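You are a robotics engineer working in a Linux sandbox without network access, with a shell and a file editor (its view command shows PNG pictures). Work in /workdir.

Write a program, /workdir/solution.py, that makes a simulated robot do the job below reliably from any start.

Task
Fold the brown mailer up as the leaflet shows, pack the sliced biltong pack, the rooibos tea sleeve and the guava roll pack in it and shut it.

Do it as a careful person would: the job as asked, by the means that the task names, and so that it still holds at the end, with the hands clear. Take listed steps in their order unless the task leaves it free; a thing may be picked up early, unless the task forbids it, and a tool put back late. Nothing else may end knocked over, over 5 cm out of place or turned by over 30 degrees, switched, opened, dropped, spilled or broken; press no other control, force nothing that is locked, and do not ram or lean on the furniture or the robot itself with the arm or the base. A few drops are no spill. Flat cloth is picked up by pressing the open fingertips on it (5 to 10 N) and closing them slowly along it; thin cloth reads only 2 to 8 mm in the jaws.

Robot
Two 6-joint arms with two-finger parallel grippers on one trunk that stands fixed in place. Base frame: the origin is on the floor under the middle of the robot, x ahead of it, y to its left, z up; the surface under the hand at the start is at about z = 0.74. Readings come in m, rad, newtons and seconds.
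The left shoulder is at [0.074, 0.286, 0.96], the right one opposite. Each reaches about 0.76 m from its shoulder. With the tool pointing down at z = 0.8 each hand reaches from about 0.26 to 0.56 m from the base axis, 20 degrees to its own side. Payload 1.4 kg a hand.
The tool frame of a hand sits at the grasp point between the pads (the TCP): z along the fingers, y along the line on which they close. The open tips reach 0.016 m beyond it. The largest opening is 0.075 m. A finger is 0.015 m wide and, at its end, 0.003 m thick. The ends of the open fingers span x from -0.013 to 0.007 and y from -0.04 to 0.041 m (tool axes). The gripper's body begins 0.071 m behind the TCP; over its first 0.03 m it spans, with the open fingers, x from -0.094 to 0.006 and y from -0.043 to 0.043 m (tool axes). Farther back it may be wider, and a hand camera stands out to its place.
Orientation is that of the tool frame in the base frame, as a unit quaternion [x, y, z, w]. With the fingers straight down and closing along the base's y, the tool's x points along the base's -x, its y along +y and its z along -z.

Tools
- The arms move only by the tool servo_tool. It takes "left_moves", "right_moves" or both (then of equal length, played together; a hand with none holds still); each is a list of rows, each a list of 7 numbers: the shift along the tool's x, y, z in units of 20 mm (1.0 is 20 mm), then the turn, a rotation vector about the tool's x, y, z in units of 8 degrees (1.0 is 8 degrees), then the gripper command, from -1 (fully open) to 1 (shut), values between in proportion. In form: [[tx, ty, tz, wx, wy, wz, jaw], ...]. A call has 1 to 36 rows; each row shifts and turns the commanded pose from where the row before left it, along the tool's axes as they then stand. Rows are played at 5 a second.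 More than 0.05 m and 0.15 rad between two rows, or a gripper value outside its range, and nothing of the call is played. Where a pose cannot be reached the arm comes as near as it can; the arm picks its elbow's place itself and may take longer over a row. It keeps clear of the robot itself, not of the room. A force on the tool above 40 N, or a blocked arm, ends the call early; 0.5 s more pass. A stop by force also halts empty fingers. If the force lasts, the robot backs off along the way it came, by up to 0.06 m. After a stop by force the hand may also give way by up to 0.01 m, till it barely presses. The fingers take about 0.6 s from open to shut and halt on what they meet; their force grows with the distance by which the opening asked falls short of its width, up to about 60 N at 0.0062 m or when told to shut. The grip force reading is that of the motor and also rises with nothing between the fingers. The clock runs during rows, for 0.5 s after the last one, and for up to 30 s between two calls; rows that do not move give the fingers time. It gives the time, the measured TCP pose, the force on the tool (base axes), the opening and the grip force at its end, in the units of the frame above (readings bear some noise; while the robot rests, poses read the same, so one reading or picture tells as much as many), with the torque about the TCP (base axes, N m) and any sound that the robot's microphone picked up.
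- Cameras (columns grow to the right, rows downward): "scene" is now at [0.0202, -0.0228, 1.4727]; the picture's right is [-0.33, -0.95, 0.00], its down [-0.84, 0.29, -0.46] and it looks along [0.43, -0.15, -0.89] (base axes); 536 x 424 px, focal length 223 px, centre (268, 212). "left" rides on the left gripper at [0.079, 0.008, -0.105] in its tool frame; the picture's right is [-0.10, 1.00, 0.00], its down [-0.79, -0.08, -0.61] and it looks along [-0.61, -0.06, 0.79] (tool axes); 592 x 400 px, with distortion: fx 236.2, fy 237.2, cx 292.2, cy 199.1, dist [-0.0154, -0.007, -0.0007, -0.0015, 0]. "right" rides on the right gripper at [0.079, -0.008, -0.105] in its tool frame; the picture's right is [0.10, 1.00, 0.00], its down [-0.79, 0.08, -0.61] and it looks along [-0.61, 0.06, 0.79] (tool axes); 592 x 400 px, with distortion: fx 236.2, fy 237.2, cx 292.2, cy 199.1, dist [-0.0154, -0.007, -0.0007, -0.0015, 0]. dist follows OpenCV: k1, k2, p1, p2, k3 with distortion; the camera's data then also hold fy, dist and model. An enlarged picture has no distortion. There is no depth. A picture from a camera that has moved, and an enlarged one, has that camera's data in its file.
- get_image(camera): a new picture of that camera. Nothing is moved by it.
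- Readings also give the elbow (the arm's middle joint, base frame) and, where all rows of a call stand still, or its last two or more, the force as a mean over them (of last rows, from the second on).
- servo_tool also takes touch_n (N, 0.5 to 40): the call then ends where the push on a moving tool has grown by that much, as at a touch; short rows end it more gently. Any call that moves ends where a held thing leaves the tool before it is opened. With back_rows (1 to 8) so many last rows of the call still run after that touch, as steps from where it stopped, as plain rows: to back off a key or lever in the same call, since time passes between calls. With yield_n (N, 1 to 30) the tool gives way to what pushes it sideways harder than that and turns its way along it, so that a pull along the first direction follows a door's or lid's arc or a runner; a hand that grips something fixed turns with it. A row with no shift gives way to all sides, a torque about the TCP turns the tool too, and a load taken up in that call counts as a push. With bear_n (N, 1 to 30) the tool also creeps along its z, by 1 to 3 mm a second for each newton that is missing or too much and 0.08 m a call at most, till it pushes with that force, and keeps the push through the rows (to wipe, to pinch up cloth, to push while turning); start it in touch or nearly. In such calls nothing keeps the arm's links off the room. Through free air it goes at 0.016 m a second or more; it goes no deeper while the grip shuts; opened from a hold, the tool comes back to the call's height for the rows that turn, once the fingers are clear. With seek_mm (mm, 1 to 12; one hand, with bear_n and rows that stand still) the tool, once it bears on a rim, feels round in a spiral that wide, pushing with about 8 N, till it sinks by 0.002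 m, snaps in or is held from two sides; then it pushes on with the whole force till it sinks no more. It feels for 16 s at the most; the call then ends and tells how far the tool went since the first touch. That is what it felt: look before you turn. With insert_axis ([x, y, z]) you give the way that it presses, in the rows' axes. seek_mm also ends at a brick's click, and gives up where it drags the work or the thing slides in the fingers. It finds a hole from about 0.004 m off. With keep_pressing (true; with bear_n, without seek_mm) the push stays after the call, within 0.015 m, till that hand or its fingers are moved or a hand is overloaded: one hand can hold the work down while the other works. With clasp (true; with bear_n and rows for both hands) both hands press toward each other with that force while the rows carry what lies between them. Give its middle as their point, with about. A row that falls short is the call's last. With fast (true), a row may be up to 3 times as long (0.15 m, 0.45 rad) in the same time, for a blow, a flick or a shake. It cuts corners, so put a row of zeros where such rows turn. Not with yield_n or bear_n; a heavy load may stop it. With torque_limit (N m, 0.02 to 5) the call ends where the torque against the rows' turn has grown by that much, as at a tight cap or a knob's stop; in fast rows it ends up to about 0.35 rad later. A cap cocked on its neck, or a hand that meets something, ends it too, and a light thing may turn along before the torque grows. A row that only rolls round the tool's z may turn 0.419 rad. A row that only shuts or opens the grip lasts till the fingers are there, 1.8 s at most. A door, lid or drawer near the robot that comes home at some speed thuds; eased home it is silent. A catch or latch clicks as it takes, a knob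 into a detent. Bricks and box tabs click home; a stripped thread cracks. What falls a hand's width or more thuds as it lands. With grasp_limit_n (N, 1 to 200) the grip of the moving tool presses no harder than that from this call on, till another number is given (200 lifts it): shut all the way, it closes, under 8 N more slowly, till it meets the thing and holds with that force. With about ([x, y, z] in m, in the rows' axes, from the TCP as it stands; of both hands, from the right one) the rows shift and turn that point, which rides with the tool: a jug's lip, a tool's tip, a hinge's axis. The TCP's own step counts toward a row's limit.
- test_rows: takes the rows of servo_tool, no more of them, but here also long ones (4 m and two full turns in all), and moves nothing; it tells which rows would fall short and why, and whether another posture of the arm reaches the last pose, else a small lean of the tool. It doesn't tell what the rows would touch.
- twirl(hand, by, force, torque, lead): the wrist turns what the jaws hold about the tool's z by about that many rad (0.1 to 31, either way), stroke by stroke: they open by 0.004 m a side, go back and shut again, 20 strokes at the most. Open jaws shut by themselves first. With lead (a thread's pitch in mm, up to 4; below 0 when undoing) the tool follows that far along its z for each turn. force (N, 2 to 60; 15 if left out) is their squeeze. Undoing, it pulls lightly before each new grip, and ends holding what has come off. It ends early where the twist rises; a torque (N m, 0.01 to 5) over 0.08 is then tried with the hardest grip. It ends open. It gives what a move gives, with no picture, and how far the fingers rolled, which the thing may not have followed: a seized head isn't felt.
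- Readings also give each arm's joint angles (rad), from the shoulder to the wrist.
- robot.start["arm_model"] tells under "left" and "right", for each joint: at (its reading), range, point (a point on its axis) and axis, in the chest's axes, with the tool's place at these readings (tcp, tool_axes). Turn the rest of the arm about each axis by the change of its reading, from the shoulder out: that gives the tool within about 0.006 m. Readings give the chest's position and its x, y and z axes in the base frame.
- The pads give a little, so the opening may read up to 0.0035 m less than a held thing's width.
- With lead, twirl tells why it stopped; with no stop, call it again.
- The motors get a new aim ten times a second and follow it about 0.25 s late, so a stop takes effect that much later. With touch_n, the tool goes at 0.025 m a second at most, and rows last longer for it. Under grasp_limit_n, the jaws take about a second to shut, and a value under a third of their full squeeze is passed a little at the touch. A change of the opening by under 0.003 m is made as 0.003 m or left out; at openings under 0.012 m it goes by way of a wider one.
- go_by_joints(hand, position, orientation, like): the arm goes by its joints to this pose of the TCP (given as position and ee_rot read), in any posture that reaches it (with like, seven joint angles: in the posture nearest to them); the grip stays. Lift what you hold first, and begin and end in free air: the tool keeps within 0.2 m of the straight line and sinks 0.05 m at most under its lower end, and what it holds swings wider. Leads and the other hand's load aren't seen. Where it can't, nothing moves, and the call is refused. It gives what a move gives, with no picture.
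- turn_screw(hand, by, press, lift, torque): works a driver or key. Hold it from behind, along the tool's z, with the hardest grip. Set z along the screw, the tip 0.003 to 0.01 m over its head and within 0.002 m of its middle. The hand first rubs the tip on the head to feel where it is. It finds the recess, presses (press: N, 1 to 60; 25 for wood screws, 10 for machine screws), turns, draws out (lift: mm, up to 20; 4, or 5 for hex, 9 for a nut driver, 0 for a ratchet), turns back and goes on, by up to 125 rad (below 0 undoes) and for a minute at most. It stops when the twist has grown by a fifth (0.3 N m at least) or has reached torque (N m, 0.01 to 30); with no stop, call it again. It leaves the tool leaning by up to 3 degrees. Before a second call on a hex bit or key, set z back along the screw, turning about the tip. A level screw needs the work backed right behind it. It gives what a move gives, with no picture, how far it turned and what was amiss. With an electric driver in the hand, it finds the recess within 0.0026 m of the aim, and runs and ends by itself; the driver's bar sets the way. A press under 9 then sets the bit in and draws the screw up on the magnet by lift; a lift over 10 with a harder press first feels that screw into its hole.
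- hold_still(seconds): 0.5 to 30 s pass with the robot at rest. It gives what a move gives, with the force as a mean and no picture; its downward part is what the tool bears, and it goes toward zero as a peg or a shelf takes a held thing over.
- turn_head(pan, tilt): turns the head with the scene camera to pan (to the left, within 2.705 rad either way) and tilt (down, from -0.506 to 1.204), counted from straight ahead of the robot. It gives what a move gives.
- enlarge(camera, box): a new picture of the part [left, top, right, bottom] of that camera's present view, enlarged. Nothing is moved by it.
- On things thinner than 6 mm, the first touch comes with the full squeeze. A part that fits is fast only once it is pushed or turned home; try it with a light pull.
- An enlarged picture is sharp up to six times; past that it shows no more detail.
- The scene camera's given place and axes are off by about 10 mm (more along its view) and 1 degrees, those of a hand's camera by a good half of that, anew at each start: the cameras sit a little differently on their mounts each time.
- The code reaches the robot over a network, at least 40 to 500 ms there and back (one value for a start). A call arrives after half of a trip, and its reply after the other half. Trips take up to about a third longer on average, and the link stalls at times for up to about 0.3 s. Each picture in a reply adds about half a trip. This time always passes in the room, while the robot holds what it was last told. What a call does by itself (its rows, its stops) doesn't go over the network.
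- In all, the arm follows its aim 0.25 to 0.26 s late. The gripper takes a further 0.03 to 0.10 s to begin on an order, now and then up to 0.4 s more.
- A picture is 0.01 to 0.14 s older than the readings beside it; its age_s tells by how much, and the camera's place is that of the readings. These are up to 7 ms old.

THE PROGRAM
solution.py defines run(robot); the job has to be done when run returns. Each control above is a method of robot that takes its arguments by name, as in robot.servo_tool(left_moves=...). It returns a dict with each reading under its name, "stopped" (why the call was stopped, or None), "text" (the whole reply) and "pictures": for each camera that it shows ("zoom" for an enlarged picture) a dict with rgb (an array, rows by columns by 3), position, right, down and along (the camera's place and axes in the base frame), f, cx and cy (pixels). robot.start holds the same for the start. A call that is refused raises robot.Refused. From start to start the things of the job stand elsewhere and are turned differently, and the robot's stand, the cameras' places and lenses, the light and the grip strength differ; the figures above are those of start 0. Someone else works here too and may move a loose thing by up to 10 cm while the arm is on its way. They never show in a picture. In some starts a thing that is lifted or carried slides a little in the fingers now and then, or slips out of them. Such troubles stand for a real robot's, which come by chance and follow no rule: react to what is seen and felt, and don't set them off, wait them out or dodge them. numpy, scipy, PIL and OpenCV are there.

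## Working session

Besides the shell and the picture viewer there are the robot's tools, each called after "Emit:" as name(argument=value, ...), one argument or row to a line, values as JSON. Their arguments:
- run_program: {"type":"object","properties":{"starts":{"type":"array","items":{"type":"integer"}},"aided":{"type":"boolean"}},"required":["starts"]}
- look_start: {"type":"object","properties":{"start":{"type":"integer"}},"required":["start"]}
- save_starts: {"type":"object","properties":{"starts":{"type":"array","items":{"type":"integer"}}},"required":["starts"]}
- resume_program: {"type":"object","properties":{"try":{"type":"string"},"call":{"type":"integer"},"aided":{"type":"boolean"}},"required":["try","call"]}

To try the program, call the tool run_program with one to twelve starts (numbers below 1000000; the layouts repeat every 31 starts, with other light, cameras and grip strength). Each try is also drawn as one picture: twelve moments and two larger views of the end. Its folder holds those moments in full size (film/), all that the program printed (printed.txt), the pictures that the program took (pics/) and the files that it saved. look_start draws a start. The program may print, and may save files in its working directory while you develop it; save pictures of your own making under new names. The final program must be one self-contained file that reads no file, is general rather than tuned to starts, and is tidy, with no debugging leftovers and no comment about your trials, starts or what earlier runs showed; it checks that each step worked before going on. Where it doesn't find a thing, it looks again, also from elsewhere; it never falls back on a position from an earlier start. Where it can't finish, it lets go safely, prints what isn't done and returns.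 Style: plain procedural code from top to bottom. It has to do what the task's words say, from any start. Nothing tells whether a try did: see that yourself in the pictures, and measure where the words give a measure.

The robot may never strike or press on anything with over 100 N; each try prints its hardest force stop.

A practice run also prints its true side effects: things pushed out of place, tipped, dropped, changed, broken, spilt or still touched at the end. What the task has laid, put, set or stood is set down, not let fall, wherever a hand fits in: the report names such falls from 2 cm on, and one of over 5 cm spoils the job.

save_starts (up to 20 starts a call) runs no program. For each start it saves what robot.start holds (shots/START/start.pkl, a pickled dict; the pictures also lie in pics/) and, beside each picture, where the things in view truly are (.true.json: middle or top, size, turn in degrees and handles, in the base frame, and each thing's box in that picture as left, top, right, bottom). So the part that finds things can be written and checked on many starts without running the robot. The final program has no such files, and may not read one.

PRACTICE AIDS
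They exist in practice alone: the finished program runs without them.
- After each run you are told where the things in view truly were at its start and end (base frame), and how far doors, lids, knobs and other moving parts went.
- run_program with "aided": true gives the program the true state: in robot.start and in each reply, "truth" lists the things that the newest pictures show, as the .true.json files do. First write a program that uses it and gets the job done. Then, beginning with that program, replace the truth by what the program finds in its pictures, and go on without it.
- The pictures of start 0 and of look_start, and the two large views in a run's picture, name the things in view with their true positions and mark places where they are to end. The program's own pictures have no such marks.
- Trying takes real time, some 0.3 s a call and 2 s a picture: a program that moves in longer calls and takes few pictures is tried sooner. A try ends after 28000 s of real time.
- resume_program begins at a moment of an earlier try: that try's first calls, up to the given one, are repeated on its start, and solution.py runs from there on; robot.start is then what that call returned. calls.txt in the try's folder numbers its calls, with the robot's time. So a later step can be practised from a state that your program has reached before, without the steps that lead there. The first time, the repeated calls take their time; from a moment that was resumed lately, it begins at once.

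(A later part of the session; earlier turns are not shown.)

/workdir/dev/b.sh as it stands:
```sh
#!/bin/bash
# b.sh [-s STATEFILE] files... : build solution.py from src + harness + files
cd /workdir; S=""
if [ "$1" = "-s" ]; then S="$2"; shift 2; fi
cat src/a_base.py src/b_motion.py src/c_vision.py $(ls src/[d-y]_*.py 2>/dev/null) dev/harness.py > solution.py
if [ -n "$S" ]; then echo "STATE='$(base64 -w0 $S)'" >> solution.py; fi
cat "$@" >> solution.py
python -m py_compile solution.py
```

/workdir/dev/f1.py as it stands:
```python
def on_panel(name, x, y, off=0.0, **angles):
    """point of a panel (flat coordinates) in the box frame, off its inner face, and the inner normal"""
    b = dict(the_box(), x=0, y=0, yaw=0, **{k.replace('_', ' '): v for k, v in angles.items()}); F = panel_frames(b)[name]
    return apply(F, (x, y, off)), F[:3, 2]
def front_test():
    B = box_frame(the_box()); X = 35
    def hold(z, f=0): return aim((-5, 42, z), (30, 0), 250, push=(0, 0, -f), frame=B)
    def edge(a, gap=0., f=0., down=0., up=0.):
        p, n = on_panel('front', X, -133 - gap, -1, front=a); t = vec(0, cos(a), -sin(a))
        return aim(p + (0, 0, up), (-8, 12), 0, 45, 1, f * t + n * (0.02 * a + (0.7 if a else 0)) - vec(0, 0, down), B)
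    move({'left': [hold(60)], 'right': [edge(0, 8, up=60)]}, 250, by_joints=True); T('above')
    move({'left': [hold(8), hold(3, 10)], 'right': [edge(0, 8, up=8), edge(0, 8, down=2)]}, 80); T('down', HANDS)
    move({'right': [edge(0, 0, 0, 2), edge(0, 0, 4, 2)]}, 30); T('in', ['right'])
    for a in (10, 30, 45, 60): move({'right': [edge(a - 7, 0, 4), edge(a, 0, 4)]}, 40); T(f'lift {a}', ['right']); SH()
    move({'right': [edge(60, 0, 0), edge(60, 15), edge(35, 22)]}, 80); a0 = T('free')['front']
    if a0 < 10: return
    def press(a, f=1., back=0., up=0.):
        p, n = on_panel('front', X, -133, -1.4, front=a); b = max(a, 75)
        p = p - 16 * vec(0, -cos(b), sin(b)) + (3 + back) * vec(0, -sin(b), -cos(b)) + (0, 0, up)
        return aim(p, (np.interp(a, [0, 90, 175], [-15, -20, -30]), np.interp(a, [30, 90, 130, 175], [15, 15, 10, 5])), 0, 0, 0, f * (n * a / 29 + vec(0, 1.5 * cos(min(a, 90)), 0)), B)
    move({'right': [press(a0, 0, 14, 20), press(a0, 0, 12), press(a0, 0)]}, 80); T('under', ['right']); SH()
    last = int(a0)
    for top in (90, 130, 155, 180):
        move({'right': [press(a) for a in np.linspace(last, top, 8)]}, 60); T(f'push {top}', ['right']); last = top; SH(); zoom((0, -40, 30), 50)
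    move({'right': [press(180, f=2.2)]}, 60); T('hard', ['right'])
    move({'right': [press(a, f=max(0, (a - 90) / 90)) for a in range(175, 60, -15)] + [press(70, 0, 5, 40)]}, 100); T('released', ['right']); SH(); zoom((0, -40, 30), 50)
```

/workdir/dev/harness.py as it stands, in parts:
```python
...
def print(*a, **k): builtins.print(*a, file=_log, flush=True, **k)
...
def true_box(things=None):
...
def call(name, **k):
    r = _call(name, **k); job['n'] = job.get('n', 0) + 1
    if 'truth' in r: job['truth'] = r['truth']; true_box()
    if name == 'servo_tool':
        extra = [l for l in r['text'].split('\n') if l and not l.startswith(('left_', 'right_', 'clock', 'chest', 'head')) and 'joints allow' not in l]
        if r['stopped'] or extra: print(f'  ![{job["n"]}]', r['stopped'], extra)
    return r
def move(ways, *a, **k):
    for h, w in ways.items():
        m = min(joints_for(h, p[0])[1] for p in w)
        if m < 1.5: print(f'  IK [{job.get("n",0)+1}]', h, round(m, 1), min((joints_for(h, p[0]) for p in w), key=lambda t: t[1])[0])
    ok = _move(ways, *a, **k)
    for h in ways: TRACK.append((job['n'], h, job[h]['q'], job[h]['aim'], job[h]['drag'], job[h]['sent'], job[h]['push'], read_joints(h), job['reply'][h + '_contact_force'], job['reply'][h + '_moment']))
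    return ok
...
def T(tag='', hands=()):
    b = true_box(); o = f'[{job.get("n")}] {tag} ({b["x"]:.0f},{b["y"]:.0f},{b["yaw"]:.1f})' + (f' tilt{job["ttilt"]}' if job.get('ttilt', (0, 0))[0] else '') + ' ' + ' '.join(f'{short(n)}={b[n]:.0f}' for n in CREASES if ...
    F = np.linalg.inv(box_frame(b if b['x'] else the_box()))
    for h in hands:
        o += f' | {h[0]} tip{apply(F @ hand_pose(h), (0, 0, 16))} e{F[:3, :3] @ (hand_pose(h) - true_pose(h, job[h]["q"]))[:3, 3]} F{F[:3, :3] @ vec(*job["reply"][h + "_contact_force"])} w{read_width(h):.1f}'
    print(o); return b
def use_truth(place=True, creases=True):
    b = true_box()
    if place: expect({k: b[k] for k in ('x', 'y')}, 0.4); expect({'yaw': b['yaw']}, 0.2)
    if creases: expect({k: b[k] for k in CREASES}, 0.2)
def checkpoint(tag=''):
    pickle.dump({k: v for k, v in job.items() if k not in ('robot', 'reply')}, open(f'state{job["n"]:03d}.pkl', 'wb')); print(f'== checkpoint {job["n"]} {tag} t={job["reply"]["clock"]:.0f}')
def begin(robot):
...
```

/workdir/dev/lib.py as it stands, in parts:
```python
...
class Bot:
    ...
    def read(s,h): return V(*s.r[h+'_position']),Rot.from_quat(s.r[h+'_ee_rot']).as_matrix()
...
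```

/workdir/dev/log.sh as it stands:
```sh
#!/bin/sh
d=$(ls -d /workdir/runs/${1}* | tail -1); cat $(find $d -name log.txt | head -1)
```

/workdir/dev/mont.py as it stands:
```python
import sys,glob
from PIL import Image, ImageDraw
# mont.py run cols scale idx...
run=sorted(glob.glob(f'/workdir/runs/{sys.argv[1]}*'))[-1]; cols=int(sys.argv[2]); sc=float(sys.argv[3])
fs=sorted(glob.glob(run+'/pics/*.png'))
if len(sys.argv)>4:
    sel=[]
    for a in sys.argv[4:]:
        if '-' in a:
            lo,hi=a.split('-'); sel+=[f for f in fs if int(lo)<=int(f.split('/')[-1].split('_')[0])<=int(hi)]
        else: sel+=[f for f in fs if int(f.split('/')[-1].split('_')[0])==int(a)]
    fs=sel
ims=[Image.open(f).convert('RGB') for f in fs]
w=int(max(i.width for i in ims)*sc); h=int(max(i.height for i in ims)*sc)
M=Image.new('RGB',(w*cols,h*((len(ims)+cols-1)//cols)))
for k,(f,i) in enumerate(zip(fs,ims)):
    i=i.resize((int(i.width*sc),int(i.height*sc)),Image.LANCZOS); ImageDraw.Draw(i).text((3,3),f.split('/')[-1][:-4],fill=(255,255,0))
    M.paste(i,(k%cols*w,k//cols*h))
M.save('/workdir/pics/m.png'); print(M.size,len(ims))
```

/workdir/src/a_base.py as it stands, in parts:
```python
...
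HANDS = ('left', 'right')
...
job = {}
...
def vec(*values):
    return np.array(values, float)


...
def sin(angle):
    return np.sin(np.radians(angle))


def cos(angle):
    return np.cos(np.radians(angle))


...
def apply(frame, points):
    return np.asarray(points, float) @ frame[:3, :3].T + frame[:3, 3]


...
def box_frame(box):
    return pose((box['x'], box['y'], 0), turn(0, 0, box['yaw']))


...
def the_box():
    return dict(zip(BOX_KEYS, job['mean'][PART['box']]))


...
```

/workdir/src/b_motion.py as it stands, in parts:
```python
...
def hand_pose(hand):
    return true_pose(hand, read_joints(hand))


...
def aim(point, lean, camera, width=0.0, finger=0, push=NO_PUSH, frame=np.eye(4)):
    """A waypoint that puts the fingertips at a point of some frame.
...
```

```bash
cd /workdir; dev/log.sh 021
```

```text
== 0 12 5 3 6
[26] down (406,-14,-88.6)  | r tip[  37.9 -119.5    3.9] e[ 2.8 -4.2 -1.2] F[-0.3 -0.2  6.4] w45.0
[27] in   (407,-15,-88.0)  | r tip[  34.5 -109.5    4.3] e[ 1.7  0.9 -0.8] F[ 2.1 -6.1  1.2] w45.2
[28] lift (407,-15,-88.0)  | r tip[ 34.6 -99.8  20. ] e[ 1.7 10.5  6.3] F[ 0.7 -0.4 -1.7] w45.0
== 0 5 5 3 6
[30] down (407,-15,-88.0)  | r tip[  36.4 -117.9    1. ] e[ 1.4 -4.1 -1.3] F[-0.  -0.4  7.7] w45.0
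[31] in   (409,-15,-87.4)  | r tip[  35.4 -109.5    1.1] e[ 1.4  0.5 -1.2] F[ 1.6 -6.4  1.9] w45.5
[32] lift (409,-15,-87.4) front=7 | r tip[  35.5 -109.7    9.2] e[ 1.5  0.8 -1.6] F[ 0.3 -3.2 -3.4] w45.2
== 0 0 5 3 6
[34] down (409,-15,-87.4)  | r tip[  36.9 -117.7    1.8] e[ 1.8 -4.   1.4] F[ 2.  -3.2  7.6] w45.0
[35] in   (409,-15,-87.2)  | r tip[ 36.7 -94.    3. ] e[ 2.1 13.   2.6] F[ 0.1 -2.3  3. ] w45.2
[36] lift (409,-15,-87.2)  | r tip[ 33.  -88.6  13.7] e[-1.6 18.6  4.8] F[-1.1  2.  -1.3] w45.0
== 0 12 3 8 3
[38] down (409,-15,-87.2)  | r tip[  34.6 -116.     4. ] e[-0.4 -1.8 -1.1] F[0.1 0.1 5.7] w45.0
[39] in   (409,-15,-87.2)  | r tip[  33.5 -110.4    3.7] e[-1.6 -7.1 -1.3] F[ 0.3 -5.2  3.6] w45.2
[40] lift (409,-15,-87.2)  | r tip[  33.6 -100.    17.4] e[-1.4  8.1  3.8] F[-0.1 -0.3 -1.6] w45.0
== 0 5 3 8 3
[42] down (409,-15,-87.2)  | r tip[  35.5 -118.     0.9] e[ 0.5 -4.2 -1.5] F[-0.  -2.6  7.4] w45.0
[43] in   (409,-15,-87.2)  | r tip[  35.  -109.5    0.6] e[-0.1 -6.6 -1.8] F[ 1.3 -4.4  3.1] w45.2
[44] lift (409,-15,-87.2) front=6 | r tip[  35.  -108.9    7.9] e[ 0.  -0.6 -2.9] F[ 0.5 -2.4 -3.1] w45.2
== 0 12 4 14 0
[46] down (409,-15,-87.2)  | r tip[  36.4 -118.7    4.1] e[ 1.4 -4.5 -0.9] F[ 1.  -0.1  7.8] w45.0
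[47] in   (409,-15,-87.2)  | r tip[  36.2 -115.9    2.6] e[  1.1 -17.9  -2.3] F[ 0.6 -4.2  6.9] w45.2
[48] lift (410,-15,-87.0)  | r tip[  34.3 -100.5   18.4] e[-0.3  8.6  4.7] F[ 0.1 -0.5 -1.4] w45.0
== -8 12 5 3 6
[50] down (410,-15,-87.0)  | r tip[  34.6 -118.1    4.8] e[-0.7 -4.  -0.2] F[-0.3 -1.8  8.8] w45.0
[51] in   (413,-16,-85.8)  | r tip[  33.6 -110.3    5.2] e[1.7 1.3 0.1] F[ 0.9 -6.2  5.3] w45.2
[52] lift (413,-16,-85.8)  | r tip[ 29.4 -97.1  23.4] e[-2.5 14.2  9.6] F[-0.4  0.5 -1.1] w45.0
== 0 20 5 3 6
[54] down (413,-16,-85.8)  | r tip[  36.3 -119.9    7.2] e[ 1.3 -4.7 -0.8] F[ 0.7 -0.4  7.1] w45.0
[55] in   (413,-16,-85.5)  | r tip[  34.2 -110.8    7.5] e[-0.2 -1.7 -0.6] F[ 1.3 -6.4  5. ] w45.2
[56] lift (413,-16,-85.5)  | r tip[  34.3 -101.    22.5] e[-0.2  8.   5.7] F[ 1.3  0.3 -2.5] w45.0
```

```bash
cd /workdir; python - <<'EOF'
s=open('dev/f1.py').read()
s=s.replace("(-8, 12), 0, 45, 1,","(0, 4.5), 0, 65, 1,")
s=s.replace("""move({'left': [hold(8), hold(3, 10)], 'right': [edge(0, 8, up=8), edge(0, 8, down=2)]}, 80); T('down', HANDS)
    move({'right': [edge(0, 0, 0, 2), edge(0, 0, 4, 2)]}, 30); T('in', ['right'])
    for a in (10, 30, 45, 60): move({'right': [edge(a - 7, 0, 4), edge(a, 0, 4)]}, 40)""","""move({'left': [hold(8), hold(3, 13)], 'right': [edge(0, 3, up=8), edge(0, 3, down=3)]}, 80); T('down', HANDS)
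    move({'right': [edge(0, -8, 3, 3)]}, 30); T('in', ['right'])
    move({'right': [edge(0, -2, 4)]}, 30)
    for a in (10, 30, 45, 60): move({'right': [edge(a - 7, -2, 4), edge(a, -2, 4)]}, 40)""")
open('dev/f1.py','w').write(s)
EOF
cat > dev/e10.py <<'EOF'
def run(robot):
    begin(robot); use_truth(); front_test(); checkpoint()
EOF
dev/b.sh -s runs/019_start29/state023.pkl dev/f1.py dev/e10.py
```

```text
(no output)
```

Emit:
resume_program(
  try="019_start29",
  call=23,
  aided=true,
)

```text
start 29: the program ran to its end; ended at 35 s after 9 calls; force stops 0; side effects: home parcel is still touched; picture: runs/022_start29/film.png
truly, at the start (base frame, m): brown mailer middle [0.405, -0.014, 0.741], turned -89.0 degrees; sliced biltong pack middle [0.619, 0.365, 0.748], turned -82.0 degrees; brown mailer inside top [0.409, -0.014, 0.743], turned -89.0 degrees; rooibos tea sleeve middle [0.627, -0.298, 0.749], turned 152.0 degrees; guava roll pack middle [0.371, -0.407, 0.748], turned -63.0 degrees; brown mailer left front ear middle [0.306, 0.111, 0.741], turned to -0.0 degrees (shut 90.0, open 0.0); brown mailer left outer wall middle [0.402, 0.126, 0.741], turned to 0.0 degrees (shut 90.0, open 0.0); brown mailer left wall top middle [0.401, 0.165, 0.741], turned to 0.0 degrees (shut 90.0, open 0.0); brown mailer right front ear middle [0.312, -0.144, 0.741], turned to -0.0 degrees (shut 90.0, open 0.0); brown mailer front wall middle [0.308, -0.017, 0.741], turned to 0.0 degrees (shut 90.0, open 0.0); brown mailer left inner wall middle [0.4, 0.205, 0.741], turned to 0.0 degrees (shut 90.0, open 0.0); brown mailer right outer wall middle [0.409, -0.154, 0.741], turned to -0.0 degrees (shut 90.0, open 0.0); brown mailer right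 wall top middle [0.41, -0.194, 0.741], turned to 0.0 degrees (shut 90.0, open 0.0); brown mailer left back ear middle [0.499, 0.116, 0.741], turned to 0.0 degrees (shut 90.0, open 0.0); brown mailer right inner wall middle [0.411, -0.233, 0.741], turned to 0.0 degrees (shut 90.0, open 0.0); brown mailer back wall middle [0.504, -0.012, 0.741], turned to -0.0 degrees (shut 90.0, open 0.0)
truly, at the end (base frame, m): brown mailer middle [0.406, -0.015, 0.741], turned -88.0 degrees; sliced biltong pack middle [0.619, 0.365, 0.748], turned -82.0 degrees; brown mailer inside top [0.41, -0.014, 0.743], turned -88.0 degrees; rooibos tea sleeve middle [0.627, -0.298, 0.749], turned 152.0 degrees; brown mailer back wall middle [0.504, -0.012, 0.741], turned to 0.0 degrees (shut 90.0, open 0.0); brown mailer front wall middle [0.309, -0.017, 0.742], turned to 0.4 degrees (shut 90.0, open 0.0); brown mailer right front ear middle [0.313, -0.145, 0.742], turned to -0.0 degrees (shut 90.0, open 0.0); brown mailer left back ear middle [0.499, 0.116, 0.742], turned to 0.0 degrees (shut 90.0, open 0.0); brown mailer left outer wall middle [0.402, 0.125, 0.742], turned to 0.1 degrees (shut 90.0, open 0.0); brown mailer right back ear middle [0.507, -0.139, 0.742], turned to 0.0 degrees (shut 90.0, open 0.0); brown mailer lid middle [0.601, -0.009, 0.741], turned to -0.0 degrees (shut 90.0, open 0.0); brown mailer right outer wall middle [0.41, -0.154, 0.741], turned to 0.0 degrees (shut 90.0, open 0.0); brown mailer left wall top middle [0.401, 0.165, 0.742], turned to -0.0 degrees (shut 90.0, open 0.0); brown mailer left front ear middle [0.306, 0.11, 0.742], turned to 0.0 degrees (shut 90.0, open 0.0); brown mailer left lid wing middle [0.597, 0.111, 0.741], turned to 0.0 degrees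 (shut 90.0, open 0.0); brown mailer right wall top middle [0.412, -0.194, 0.742], turned to -0.0 degrees (shut 90.0, open 0.0)
truly, parts that move: brown mailer left front ear turns from 90 (shut) to 0 (open) degrees: -0 at the start, -0 to -0 on the way, 0 at the end; brown mailer left outer wall turns from 90 (shut) to 0 (open) degrees: 0 at the start, 0 to 0.1 on the way, 0.1 at the end; brown mailer left wall top turns from 90 (shut) to 0 (open) degrees: 0 at the start, 0 to 0 on the way, -0 at the end; brown mailer right front ear turns from 90 (shut) to 0 (open) degrees: -0 at the start, -0 to -0 on the way, -0 at the end; brown mailer front wall turns from 90 (shut) to 0 (open) degrees: 0 at the start, 0 to 0.6 on the way, 0.4 at the end; brown mailer left inner wall turns from 90 (shut) to 0 (open) degrees: 0 at the start, 0 to 0 on the way, 0 at the end; brown mailer right outer wall turns from 90 (shut) to 0 (open) degrees: -0 at the start, -0 to -0 on the way, 0 at the end; brown mailer right wall top turns from 90 (shut) to 0 (open) degrees: 0 at the start, 0 to 0 on the way, -0 at the end
```

```bash
cd /workdir; dev/log.sh 022; python dev/mont.py 022 3 0.7; ls runs/022*/pics | grep png
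```

```text
[24] above (405,-14,-88.6) 
[25] down (405,-14,-88.6)  | l tip[-8.5 38.5  1.8] e[-3.2 -3.3 -1. ] F[ 0.3  0.1 13.3] w0.0 | r tip[  37.2 -107.2    1.5] e[ 2.1 -3.4 -1.4] F[ 0.2 -0.8  7.1] w65.0
[26] in (406,-14,-88.4)  | r tip[ 35.9 -98.9   1.3] e[ 1.1 -4.9 -1.7] F[ 1.4 -5.3  2. ] w65.3
[28] lift 10 (406,-15,-88.4)  | r tip[ 33.9 -84.3  20.4] e[ 0.2 13.7  5.3] F[ 0.3 -0.2 -0.8] w65.0
[29] lift 30 (406,-15,-88.4)  | r tip[ 33.  -73.6  40.6] e[-0.7 16.3  2.6] F[ 1.3 -1.1 -1.6] w65.0
[30] lift 45 (406,-15,-88.4)  | r tip[ 33.9 -66.5  51.5] e[ 0.2 12.6 -1. ] F[ 0.4 -1.1 -0.9] w65.0
  ![31] None ['right hand out of reach, approached as far as the arm can: row 2 (row 2: the arm would meet the other arm; short by 0.003 m and 0.0 rad)']
[31] lift 60 (406,-15,-88.4)  | r tip[ 34.3 -66.   51.6] e[  0.6  -1.1 -12.1] F[ 0.1 -0.1 -0.2] w65.0
[32] free (406,-15,-88.4) 
== checkpoint 32  t=35
(1242, 280) 1
028_right.png
```

```bash
cd /workdir; cat > dev/e10.py <<'EOF'
def run(robot):
    begin(robot); X = 45; first=True
    for ly,w,fin,f in ((4.5,65,1,4),(4.5,65,1,2),(8,35,1,3),(12,45,1,2),(9,0,1,3),(2,0,1,3),(-8,0,1,3),(-5,50,-1,3)):
        use_truth(); B = box_frame(the_box()); print('==',ly,w,fin,f)
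        def hold(z, f=0): return aim((-15, 42, z), (30, 0), 250, push=(0, 0, -f), frame=B)
        def edge(a, gap=0., f=0., down=0., up=0.):
            if w==0 or fin<0: gap+=3
            p, n = on_panel('front', X, -133 - gap, -1, front=a); t = vec(0, cos(a), -sin(a))
            return aim(p + (0, 0, up), (0, ly), 0, w, fin, f * t - vec(0, 0, down), B)
        def L():
            t=true_box(); p=apply(np.linalg.inv(box_frame(t))@hand_pose('right'),(0,-fin*w/2,16)); F=B[:3,:3].T@job['reply']['right_contact_force']
            return f"({p[1]:.1f},{p[2]:.1f}|{t['front']*1.25:.1f}|{F[1]:.0f},{F[2]:.0f}) "
        if first:
            move({'left': [hold(60)], 'right': [edge(0, 8, up=60)]}, 250, by_joints=True); move({'left': [hold(8), hold(3, 13)]}); first=False
        move({'right': [edge(0,3,up=15),edge(0, 3, up=5), edge(0, 3, down=3)]}, 60); o=L()
        move({'right': [edge(0, -8, 3, 3)]}, 30); o+=L()
        call('enlarge',camera='right',box=[200,130,380,250])
        for k in (edge(0,-2,f,3),edge(0,-2,f,1.5),edge(0,-2,f),edge(1.5,-2,f),edge(3,-2,f),edge(6,-2,f)): move({'right': [k]}, 15); o+=L()
        print(o)
        move({'right': [edge(4, 0, 0),edge(4, 12, 0),edge(0,10,up=15)]}, 80)
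EOF
dev/b.sh -s runs/019_start29/state023.pkl dev/f1.py dev/e10.py
```

```text
(no output)
```

Emit:
resume_program(
  try="019_start29",
  call=23,
  aided=true,
)

```text
start 29: the program ran to its end; ended at 111 s after 82 calls; force stops 0; side effects: home parcel is still touched; picture: runs/023_start29/film.png
truly, at the start (base frame, m): brown mailer middle [0.405, -0.014, 0.741], turned -89.0 degrees; sliced biltong pack middle [0.619, 0.365, 0.748], turned -82.0 degrees; brown mailer inside top [0.409, -0.014, 0.743], turned -89.0 degrees; rooibos tea sleeve middle [0.627, -0.298, 0.749], turned 152.0 degrees; guava roll pack middle [0.371, -0.407, 0.748], turned -63.0 degrees; brown mailer left front ear middle [0.306, 0.111, 0.741], turned to -0.0 degrees (shut 90.0, open 0.0); brown mailer left outer wall middle [0.402, 0.126, 0.741], turned to 0.0 degrees (shut 90.0, open 0.0); brown mailer left wall top middle [0.401, 0.165, 0.741], turned to 0.0 degrees (shut 90.0, open 0.0); brown mailer right front ear middle [0.312, -0.144, 0.741], turned to -0.0 degrees (shut 90.0, open 0.0); brown mailer front wall middle [0.308, -0.017, 0.741], turned to 0.0 degrees (shut 90.0, open 0.0); brown mailer left inner wall middle [0.4, 0.205, 0.741], turned to 0.0 degrees (shut 90.0, open 0.0); brown mailer right outer wall middle [0.409, -0.154, 0.741], turned to -0.0 degrees (shut 90.0, open 0.0); brown mailer right wall top middle [0.41, -0.194, 0.741], turned to 0.0 degrees (shut 90.0, open 0.0); brown mailer left back ear middle [0.499, 0.116, 0.741], turned to 0.0 degrees (shut 90.0, open 0.0); brown mailer right inner wall middle [0.411, -0.233, 0.741], turned to 0.0 degrees (shut 90.0, open 0.0); brown mailer back wall middle [0.504, -0.012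, 0.741], turned to -0.0 degrees (shut 90.0, open 0.0)
truly, at the end (base frame, m): brown mailer middle [0.408, -0.015, 0.741], turned -88.0 degrees; sliced biltong pack middle [0.619, 0.365, 0.748], turned -82.0 degrees; brown mailer inside top [0.412, -0.015, 0.743], turned -88.0 degrees; rooibos tea sleeve middle [0.627, -0.298, 0.749], turned 152.0 degrees; brown mailer back wall middle [0.506, -0.011, 0.742], turned to 0.0 degrees (shut 90.0, open 0.0); brown mailer front wall middle [0.31, -0.019, 0.742], turned to 0.7 degrees (shut 90.0, open 0.0); brown mailer right front ear middle [0.317, -0.146, 0.742], turned to -0.0 degrees (shut 90.0, open 0.0); brown mailer left back ear middle [0.499, 0.117, 0.742], turned to 0.0 degrees (shut 90.0, open 0.0); brown mailer left outer wall middle [0.402, 0.125, 0.742], turned to 0.0 degrees (shut 90.0, open 0.0); brown mailer lid middle [0.602, -0.007, 0.742], turned to -0.0 degrees (shut 90.0, open 0.0); brown mailer left wall top middle [0.4, 0.165, 0.742], turned to -0.0 degrees (shut 90.0, open 0.0); brown mailer right back ear middle [0.51, -0.138, 0.742], turned to 0.0 degrees (shut 90.0, open 0.0); brown mailer right outer wall middle [0.414, -0.155, 0.742], turned to 0.0 degrees (shut 90.0, open 0.0); brown mailer left front ear middle [0.306, 0.109, 0.742], turned to -0.0 degrees (shut 90.0, open 0.0); brown mailer left lid wing middle [0.597, 0.113, 0.742], turned to 0.0 degrees (shut 90.0, open 0.0); brown mailer left inner wall middle [0.399, 0.204, 0.742], turned to -0.0 degrees (shut 90.0, open 0.0)
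truly, parts that move: brown mailer left front ear turns from 90 (shut) to 0 (open) degrees: -0 at the start, -0 to -0 on the way, -0 at the end; brown mailer left outer wall turns from 90 (shut) to 0 (open) degrees: 0 at the start, 0 to 0.1 on the way, 0 at the end; brown mailer left wall top turns from 90 (shut) to 0 (open) degrees: 0 at the start, 0 to 0 on the way, -0 at the end; brown mailer right front ear turns from 90 (shut) to 0 (open) degrees: -0 at the start, -0 to -0 on the way, -0 at the end; brown mailer front wall turns from 90 (shut) to 0 (open) degrees: 0 at the start, 0 to 5.9 on the way, 0.7 at the end; brown mailer left inner wall turns from 90 (shut) to 0 (open) degrees: 0 at the start, 0 to 0 on the way, -0 at the end; brown mailer right outer wall turns from 90 (shut) to 0 (open) degrees: -0 at the start, -0 to 0.1 on the way, 0 at the end; brown mailer right wall top turns from 90 (shut) to 0 (open) degrees: 0 at the start, 0 to 0 on the way, -0 at the end
```

```bash
cd /workdir; dev/log.sh 023; python dev/mont.py 023 3 0.7; ls runs/023*/pics | grep png | tr '\n' ' '
```

```text
== 4.5 65 1 4
(-74.1,3.8|0.0|1,6) (-67.0,2.6|0.0|-5,1) (-67.5,3.3|-0.0|-1,1) (-67.4,3.6|0.1|-3,-2) (-67.2,4.1|0.9|-2,-1) (-67.6,5.7|2.4|-3,-2) (-67.3,7.7|4.4|-2,-2) (-67.2,10.3|6.5|-1,-3) 
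== 4.5 65 1 2
(-74.0,3.5|0.6|0,7) (-67.3,2.7|0.5|-6,2) (-68.6,2.8|0.5|1,2) (-68.6,3.2|0.5|-1,-0) (-68.1,4.2|1.4|-1,-2) (-68.0,5.3|2.6|-1,-1) (-67.9,7.0|4.1|-0,-2) (-64.7,12.7|0.9|1,-2) 
== 8 35 1 3
(-103.8,4.0|0.9|0,6) (-97.2,3.2|0.8|-4,1) (-97.9,3.4|0.8|0,0) (-97.7,3.9|1.0|-2,-2) (-97.5,4.8|1.9|-2,-1) (-97.3,6.5|3.5|-3,-2) (-97.8,6.9|4.0|-1,-2) (-97.3,10.7|7.4|-2,-2) 
== 12 45 1 2
(-93.5,8.4|0.4|-0,7) (-87.7,7.9|0.0|-6,3) (-89.2,8.2|-0.0|0,1) (-88.3,8.5|0.1|-1,-2) (-88.4,8.7|0.4|-3,-2) (-88.3,9.4|0.9|-2,-2) (-88.5,11.7|3.2|-1,-3) (-83.1,19.8|1.2|0,-2) 
== 9 0 1 3
(-140.8,-0.8|1.2|2,3) (-134.6,-0.7|0.5|-5,2) (-135.1,-0.8|0.4|-1,0) (-135.1,-0.8|0.5|-1,-1) (-134.9,-0.0|1.4|-2,-2) (-134.8,2.6|2.8|-2,-1) (-127.6,8.1|1.5|-1,-1) (-124.0,11.0|1.5|0,-1) 
== 2 0 1 3
(-143.1,-1.0|1.5|-1,8) (-134.8,-1.1|1.4|-5,2) (-135.3,-1.2|1.4|-0,0) (-135.3,-1.1|1.4|-1,-1) (-134.7,0.4|2.9|-1,-1) (-135.2,1.2|3.8|-2,-2) (-134.6,3.4|5.9|0,-3) (-125.7,11.0|0.8|0,-1) 
== -8 0 1 3
(-140.8,-0.9|0.8|-0,6) (-134.6,-1.2|0.6|-4,1) (-135.3,-1.1|0.5|0,1) (-135.4,-1.1|0.6|-2,-1) (-135.2,0.5|1.9|-3,-1) (-135.3,1.9|3.5|-1,-3) (-135.1,2.6|4.2|-2,-2) (-124.8,10.1|1.4|0,-1) 
== -5 50 -1 3
(-188.3,3.2|1.4|-0,7) (-185.3,4.9|1.4|-5,1) (-185.8,4.3|1.2|0,-1) (-185.9,4.1|1.4|-3,-1) (-185.7,4.8|2.2|-3,-2) (-185.6,6.1|3.5|-2,-3) (-185.6,8.1|5.4|-3,-2) (-176.8,13.8|0.9|-1,0) 
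(1242, 840) 9
028_right.png 034_zoom.png 046_zoom.png 058_zoom.png 070_zoom.png 082_zoom.png 094_zoom.png 106_zoom.png 118_zoom.png 
```

View /workdir/pics/m.png

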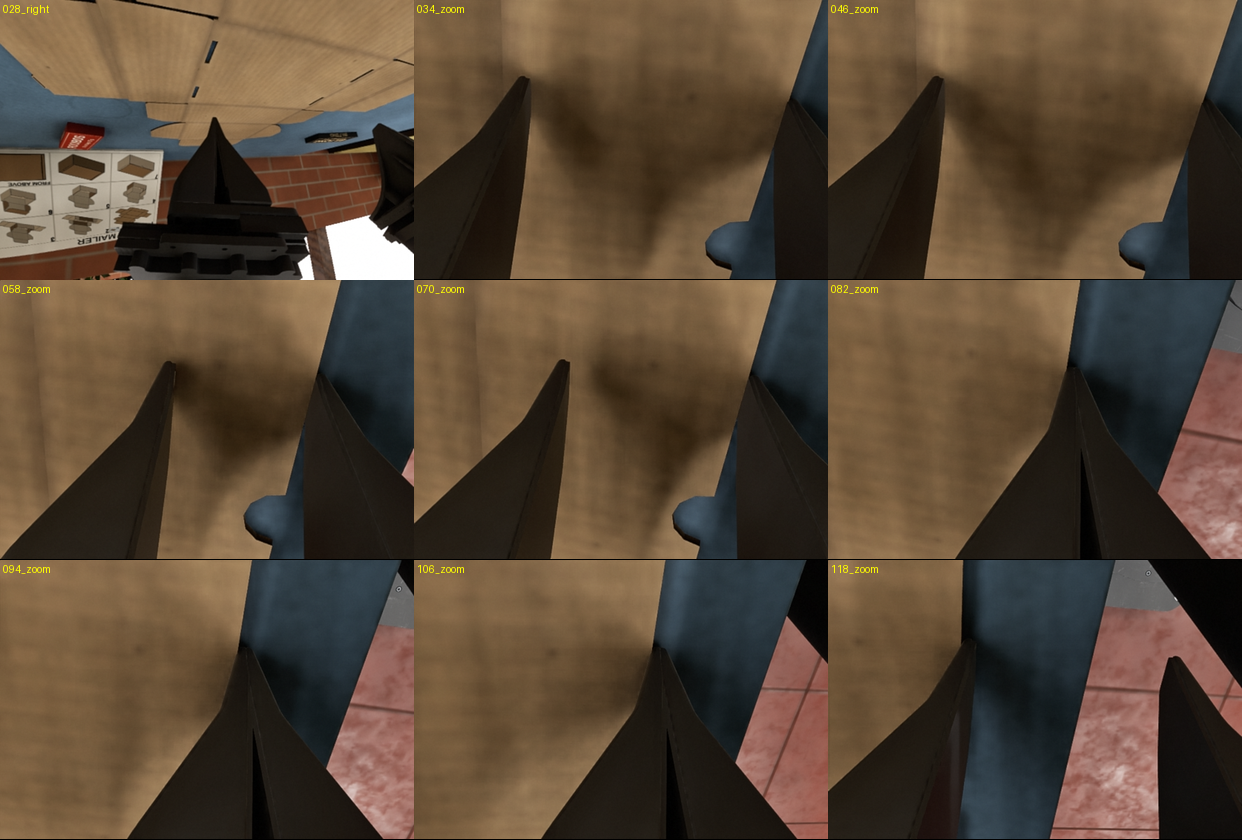

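```bash
cd /workdir; ls; ls src dev runs | head -100; wc -l src/* dev/*
```

```text
__pycache__
dev
pics
runs
shots
solution.py
src
start0
dev:
b.sh
build.sh
cal.pkl
cal1.py
cal2.py
cal3.py
col.py
dry.py
e1.py
e10.py
e2.py
e3.py
e4.py
e5.py
e6.py
e7.py
e8.py
e9.py
env.py
env2.py
f1.py
harness.py
kin0.py
lib.py
log.sh
mont.py
rect.py
sim.py
vis.py

runs:
002_start1
003_start0
005_start20
006_start20
007_start20
008_start20
009_start20
010_start29
011_start29
012_start29
013_start20
013_start29
014_start1
014_start21
014_start29
015_start20
016_start20
017_start20
018_start20
019_start21
019_start29
020_start29
021_start29
022_start29
023_start29

src:
a_base.py
b_motion.py
c_vision.py
d_setup.py
      235 src/a_base.py
      119 src/b_motion.py
      228 src/c_vision.py
       33 src/d_setup.py
        8 dev/b.sh
        2 dev/build.sh
  1954676 dev/cal.pkl
       17 dev/cal1.py
       30 dev/cal2.py
       19 dev/cal3.py
       20 dev/col.py
       52 dev/dry.py
       21 dev/e1.py
       20 dev/e10.py
       22 dev/e2.py
       19 dev/e3.py
       25 dev/e4.py
       37 dev/e5.py
       19 dev/e6.py
       31 dev/e7.py
       21 dev/e8.py
       19 dev/e9.py
       21 dev/env.py
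        9 dev/env2.py
       27 dev/f1.py
       76 dev/harness.py
       16 dev/kin0.py
      105 dev/lib.py
        2 dev/log.sh
       19 dev/mont.py
       20 dev/rect.py
      166 dev/sim.py
      144 dev/vis.py
  1956278 total
```

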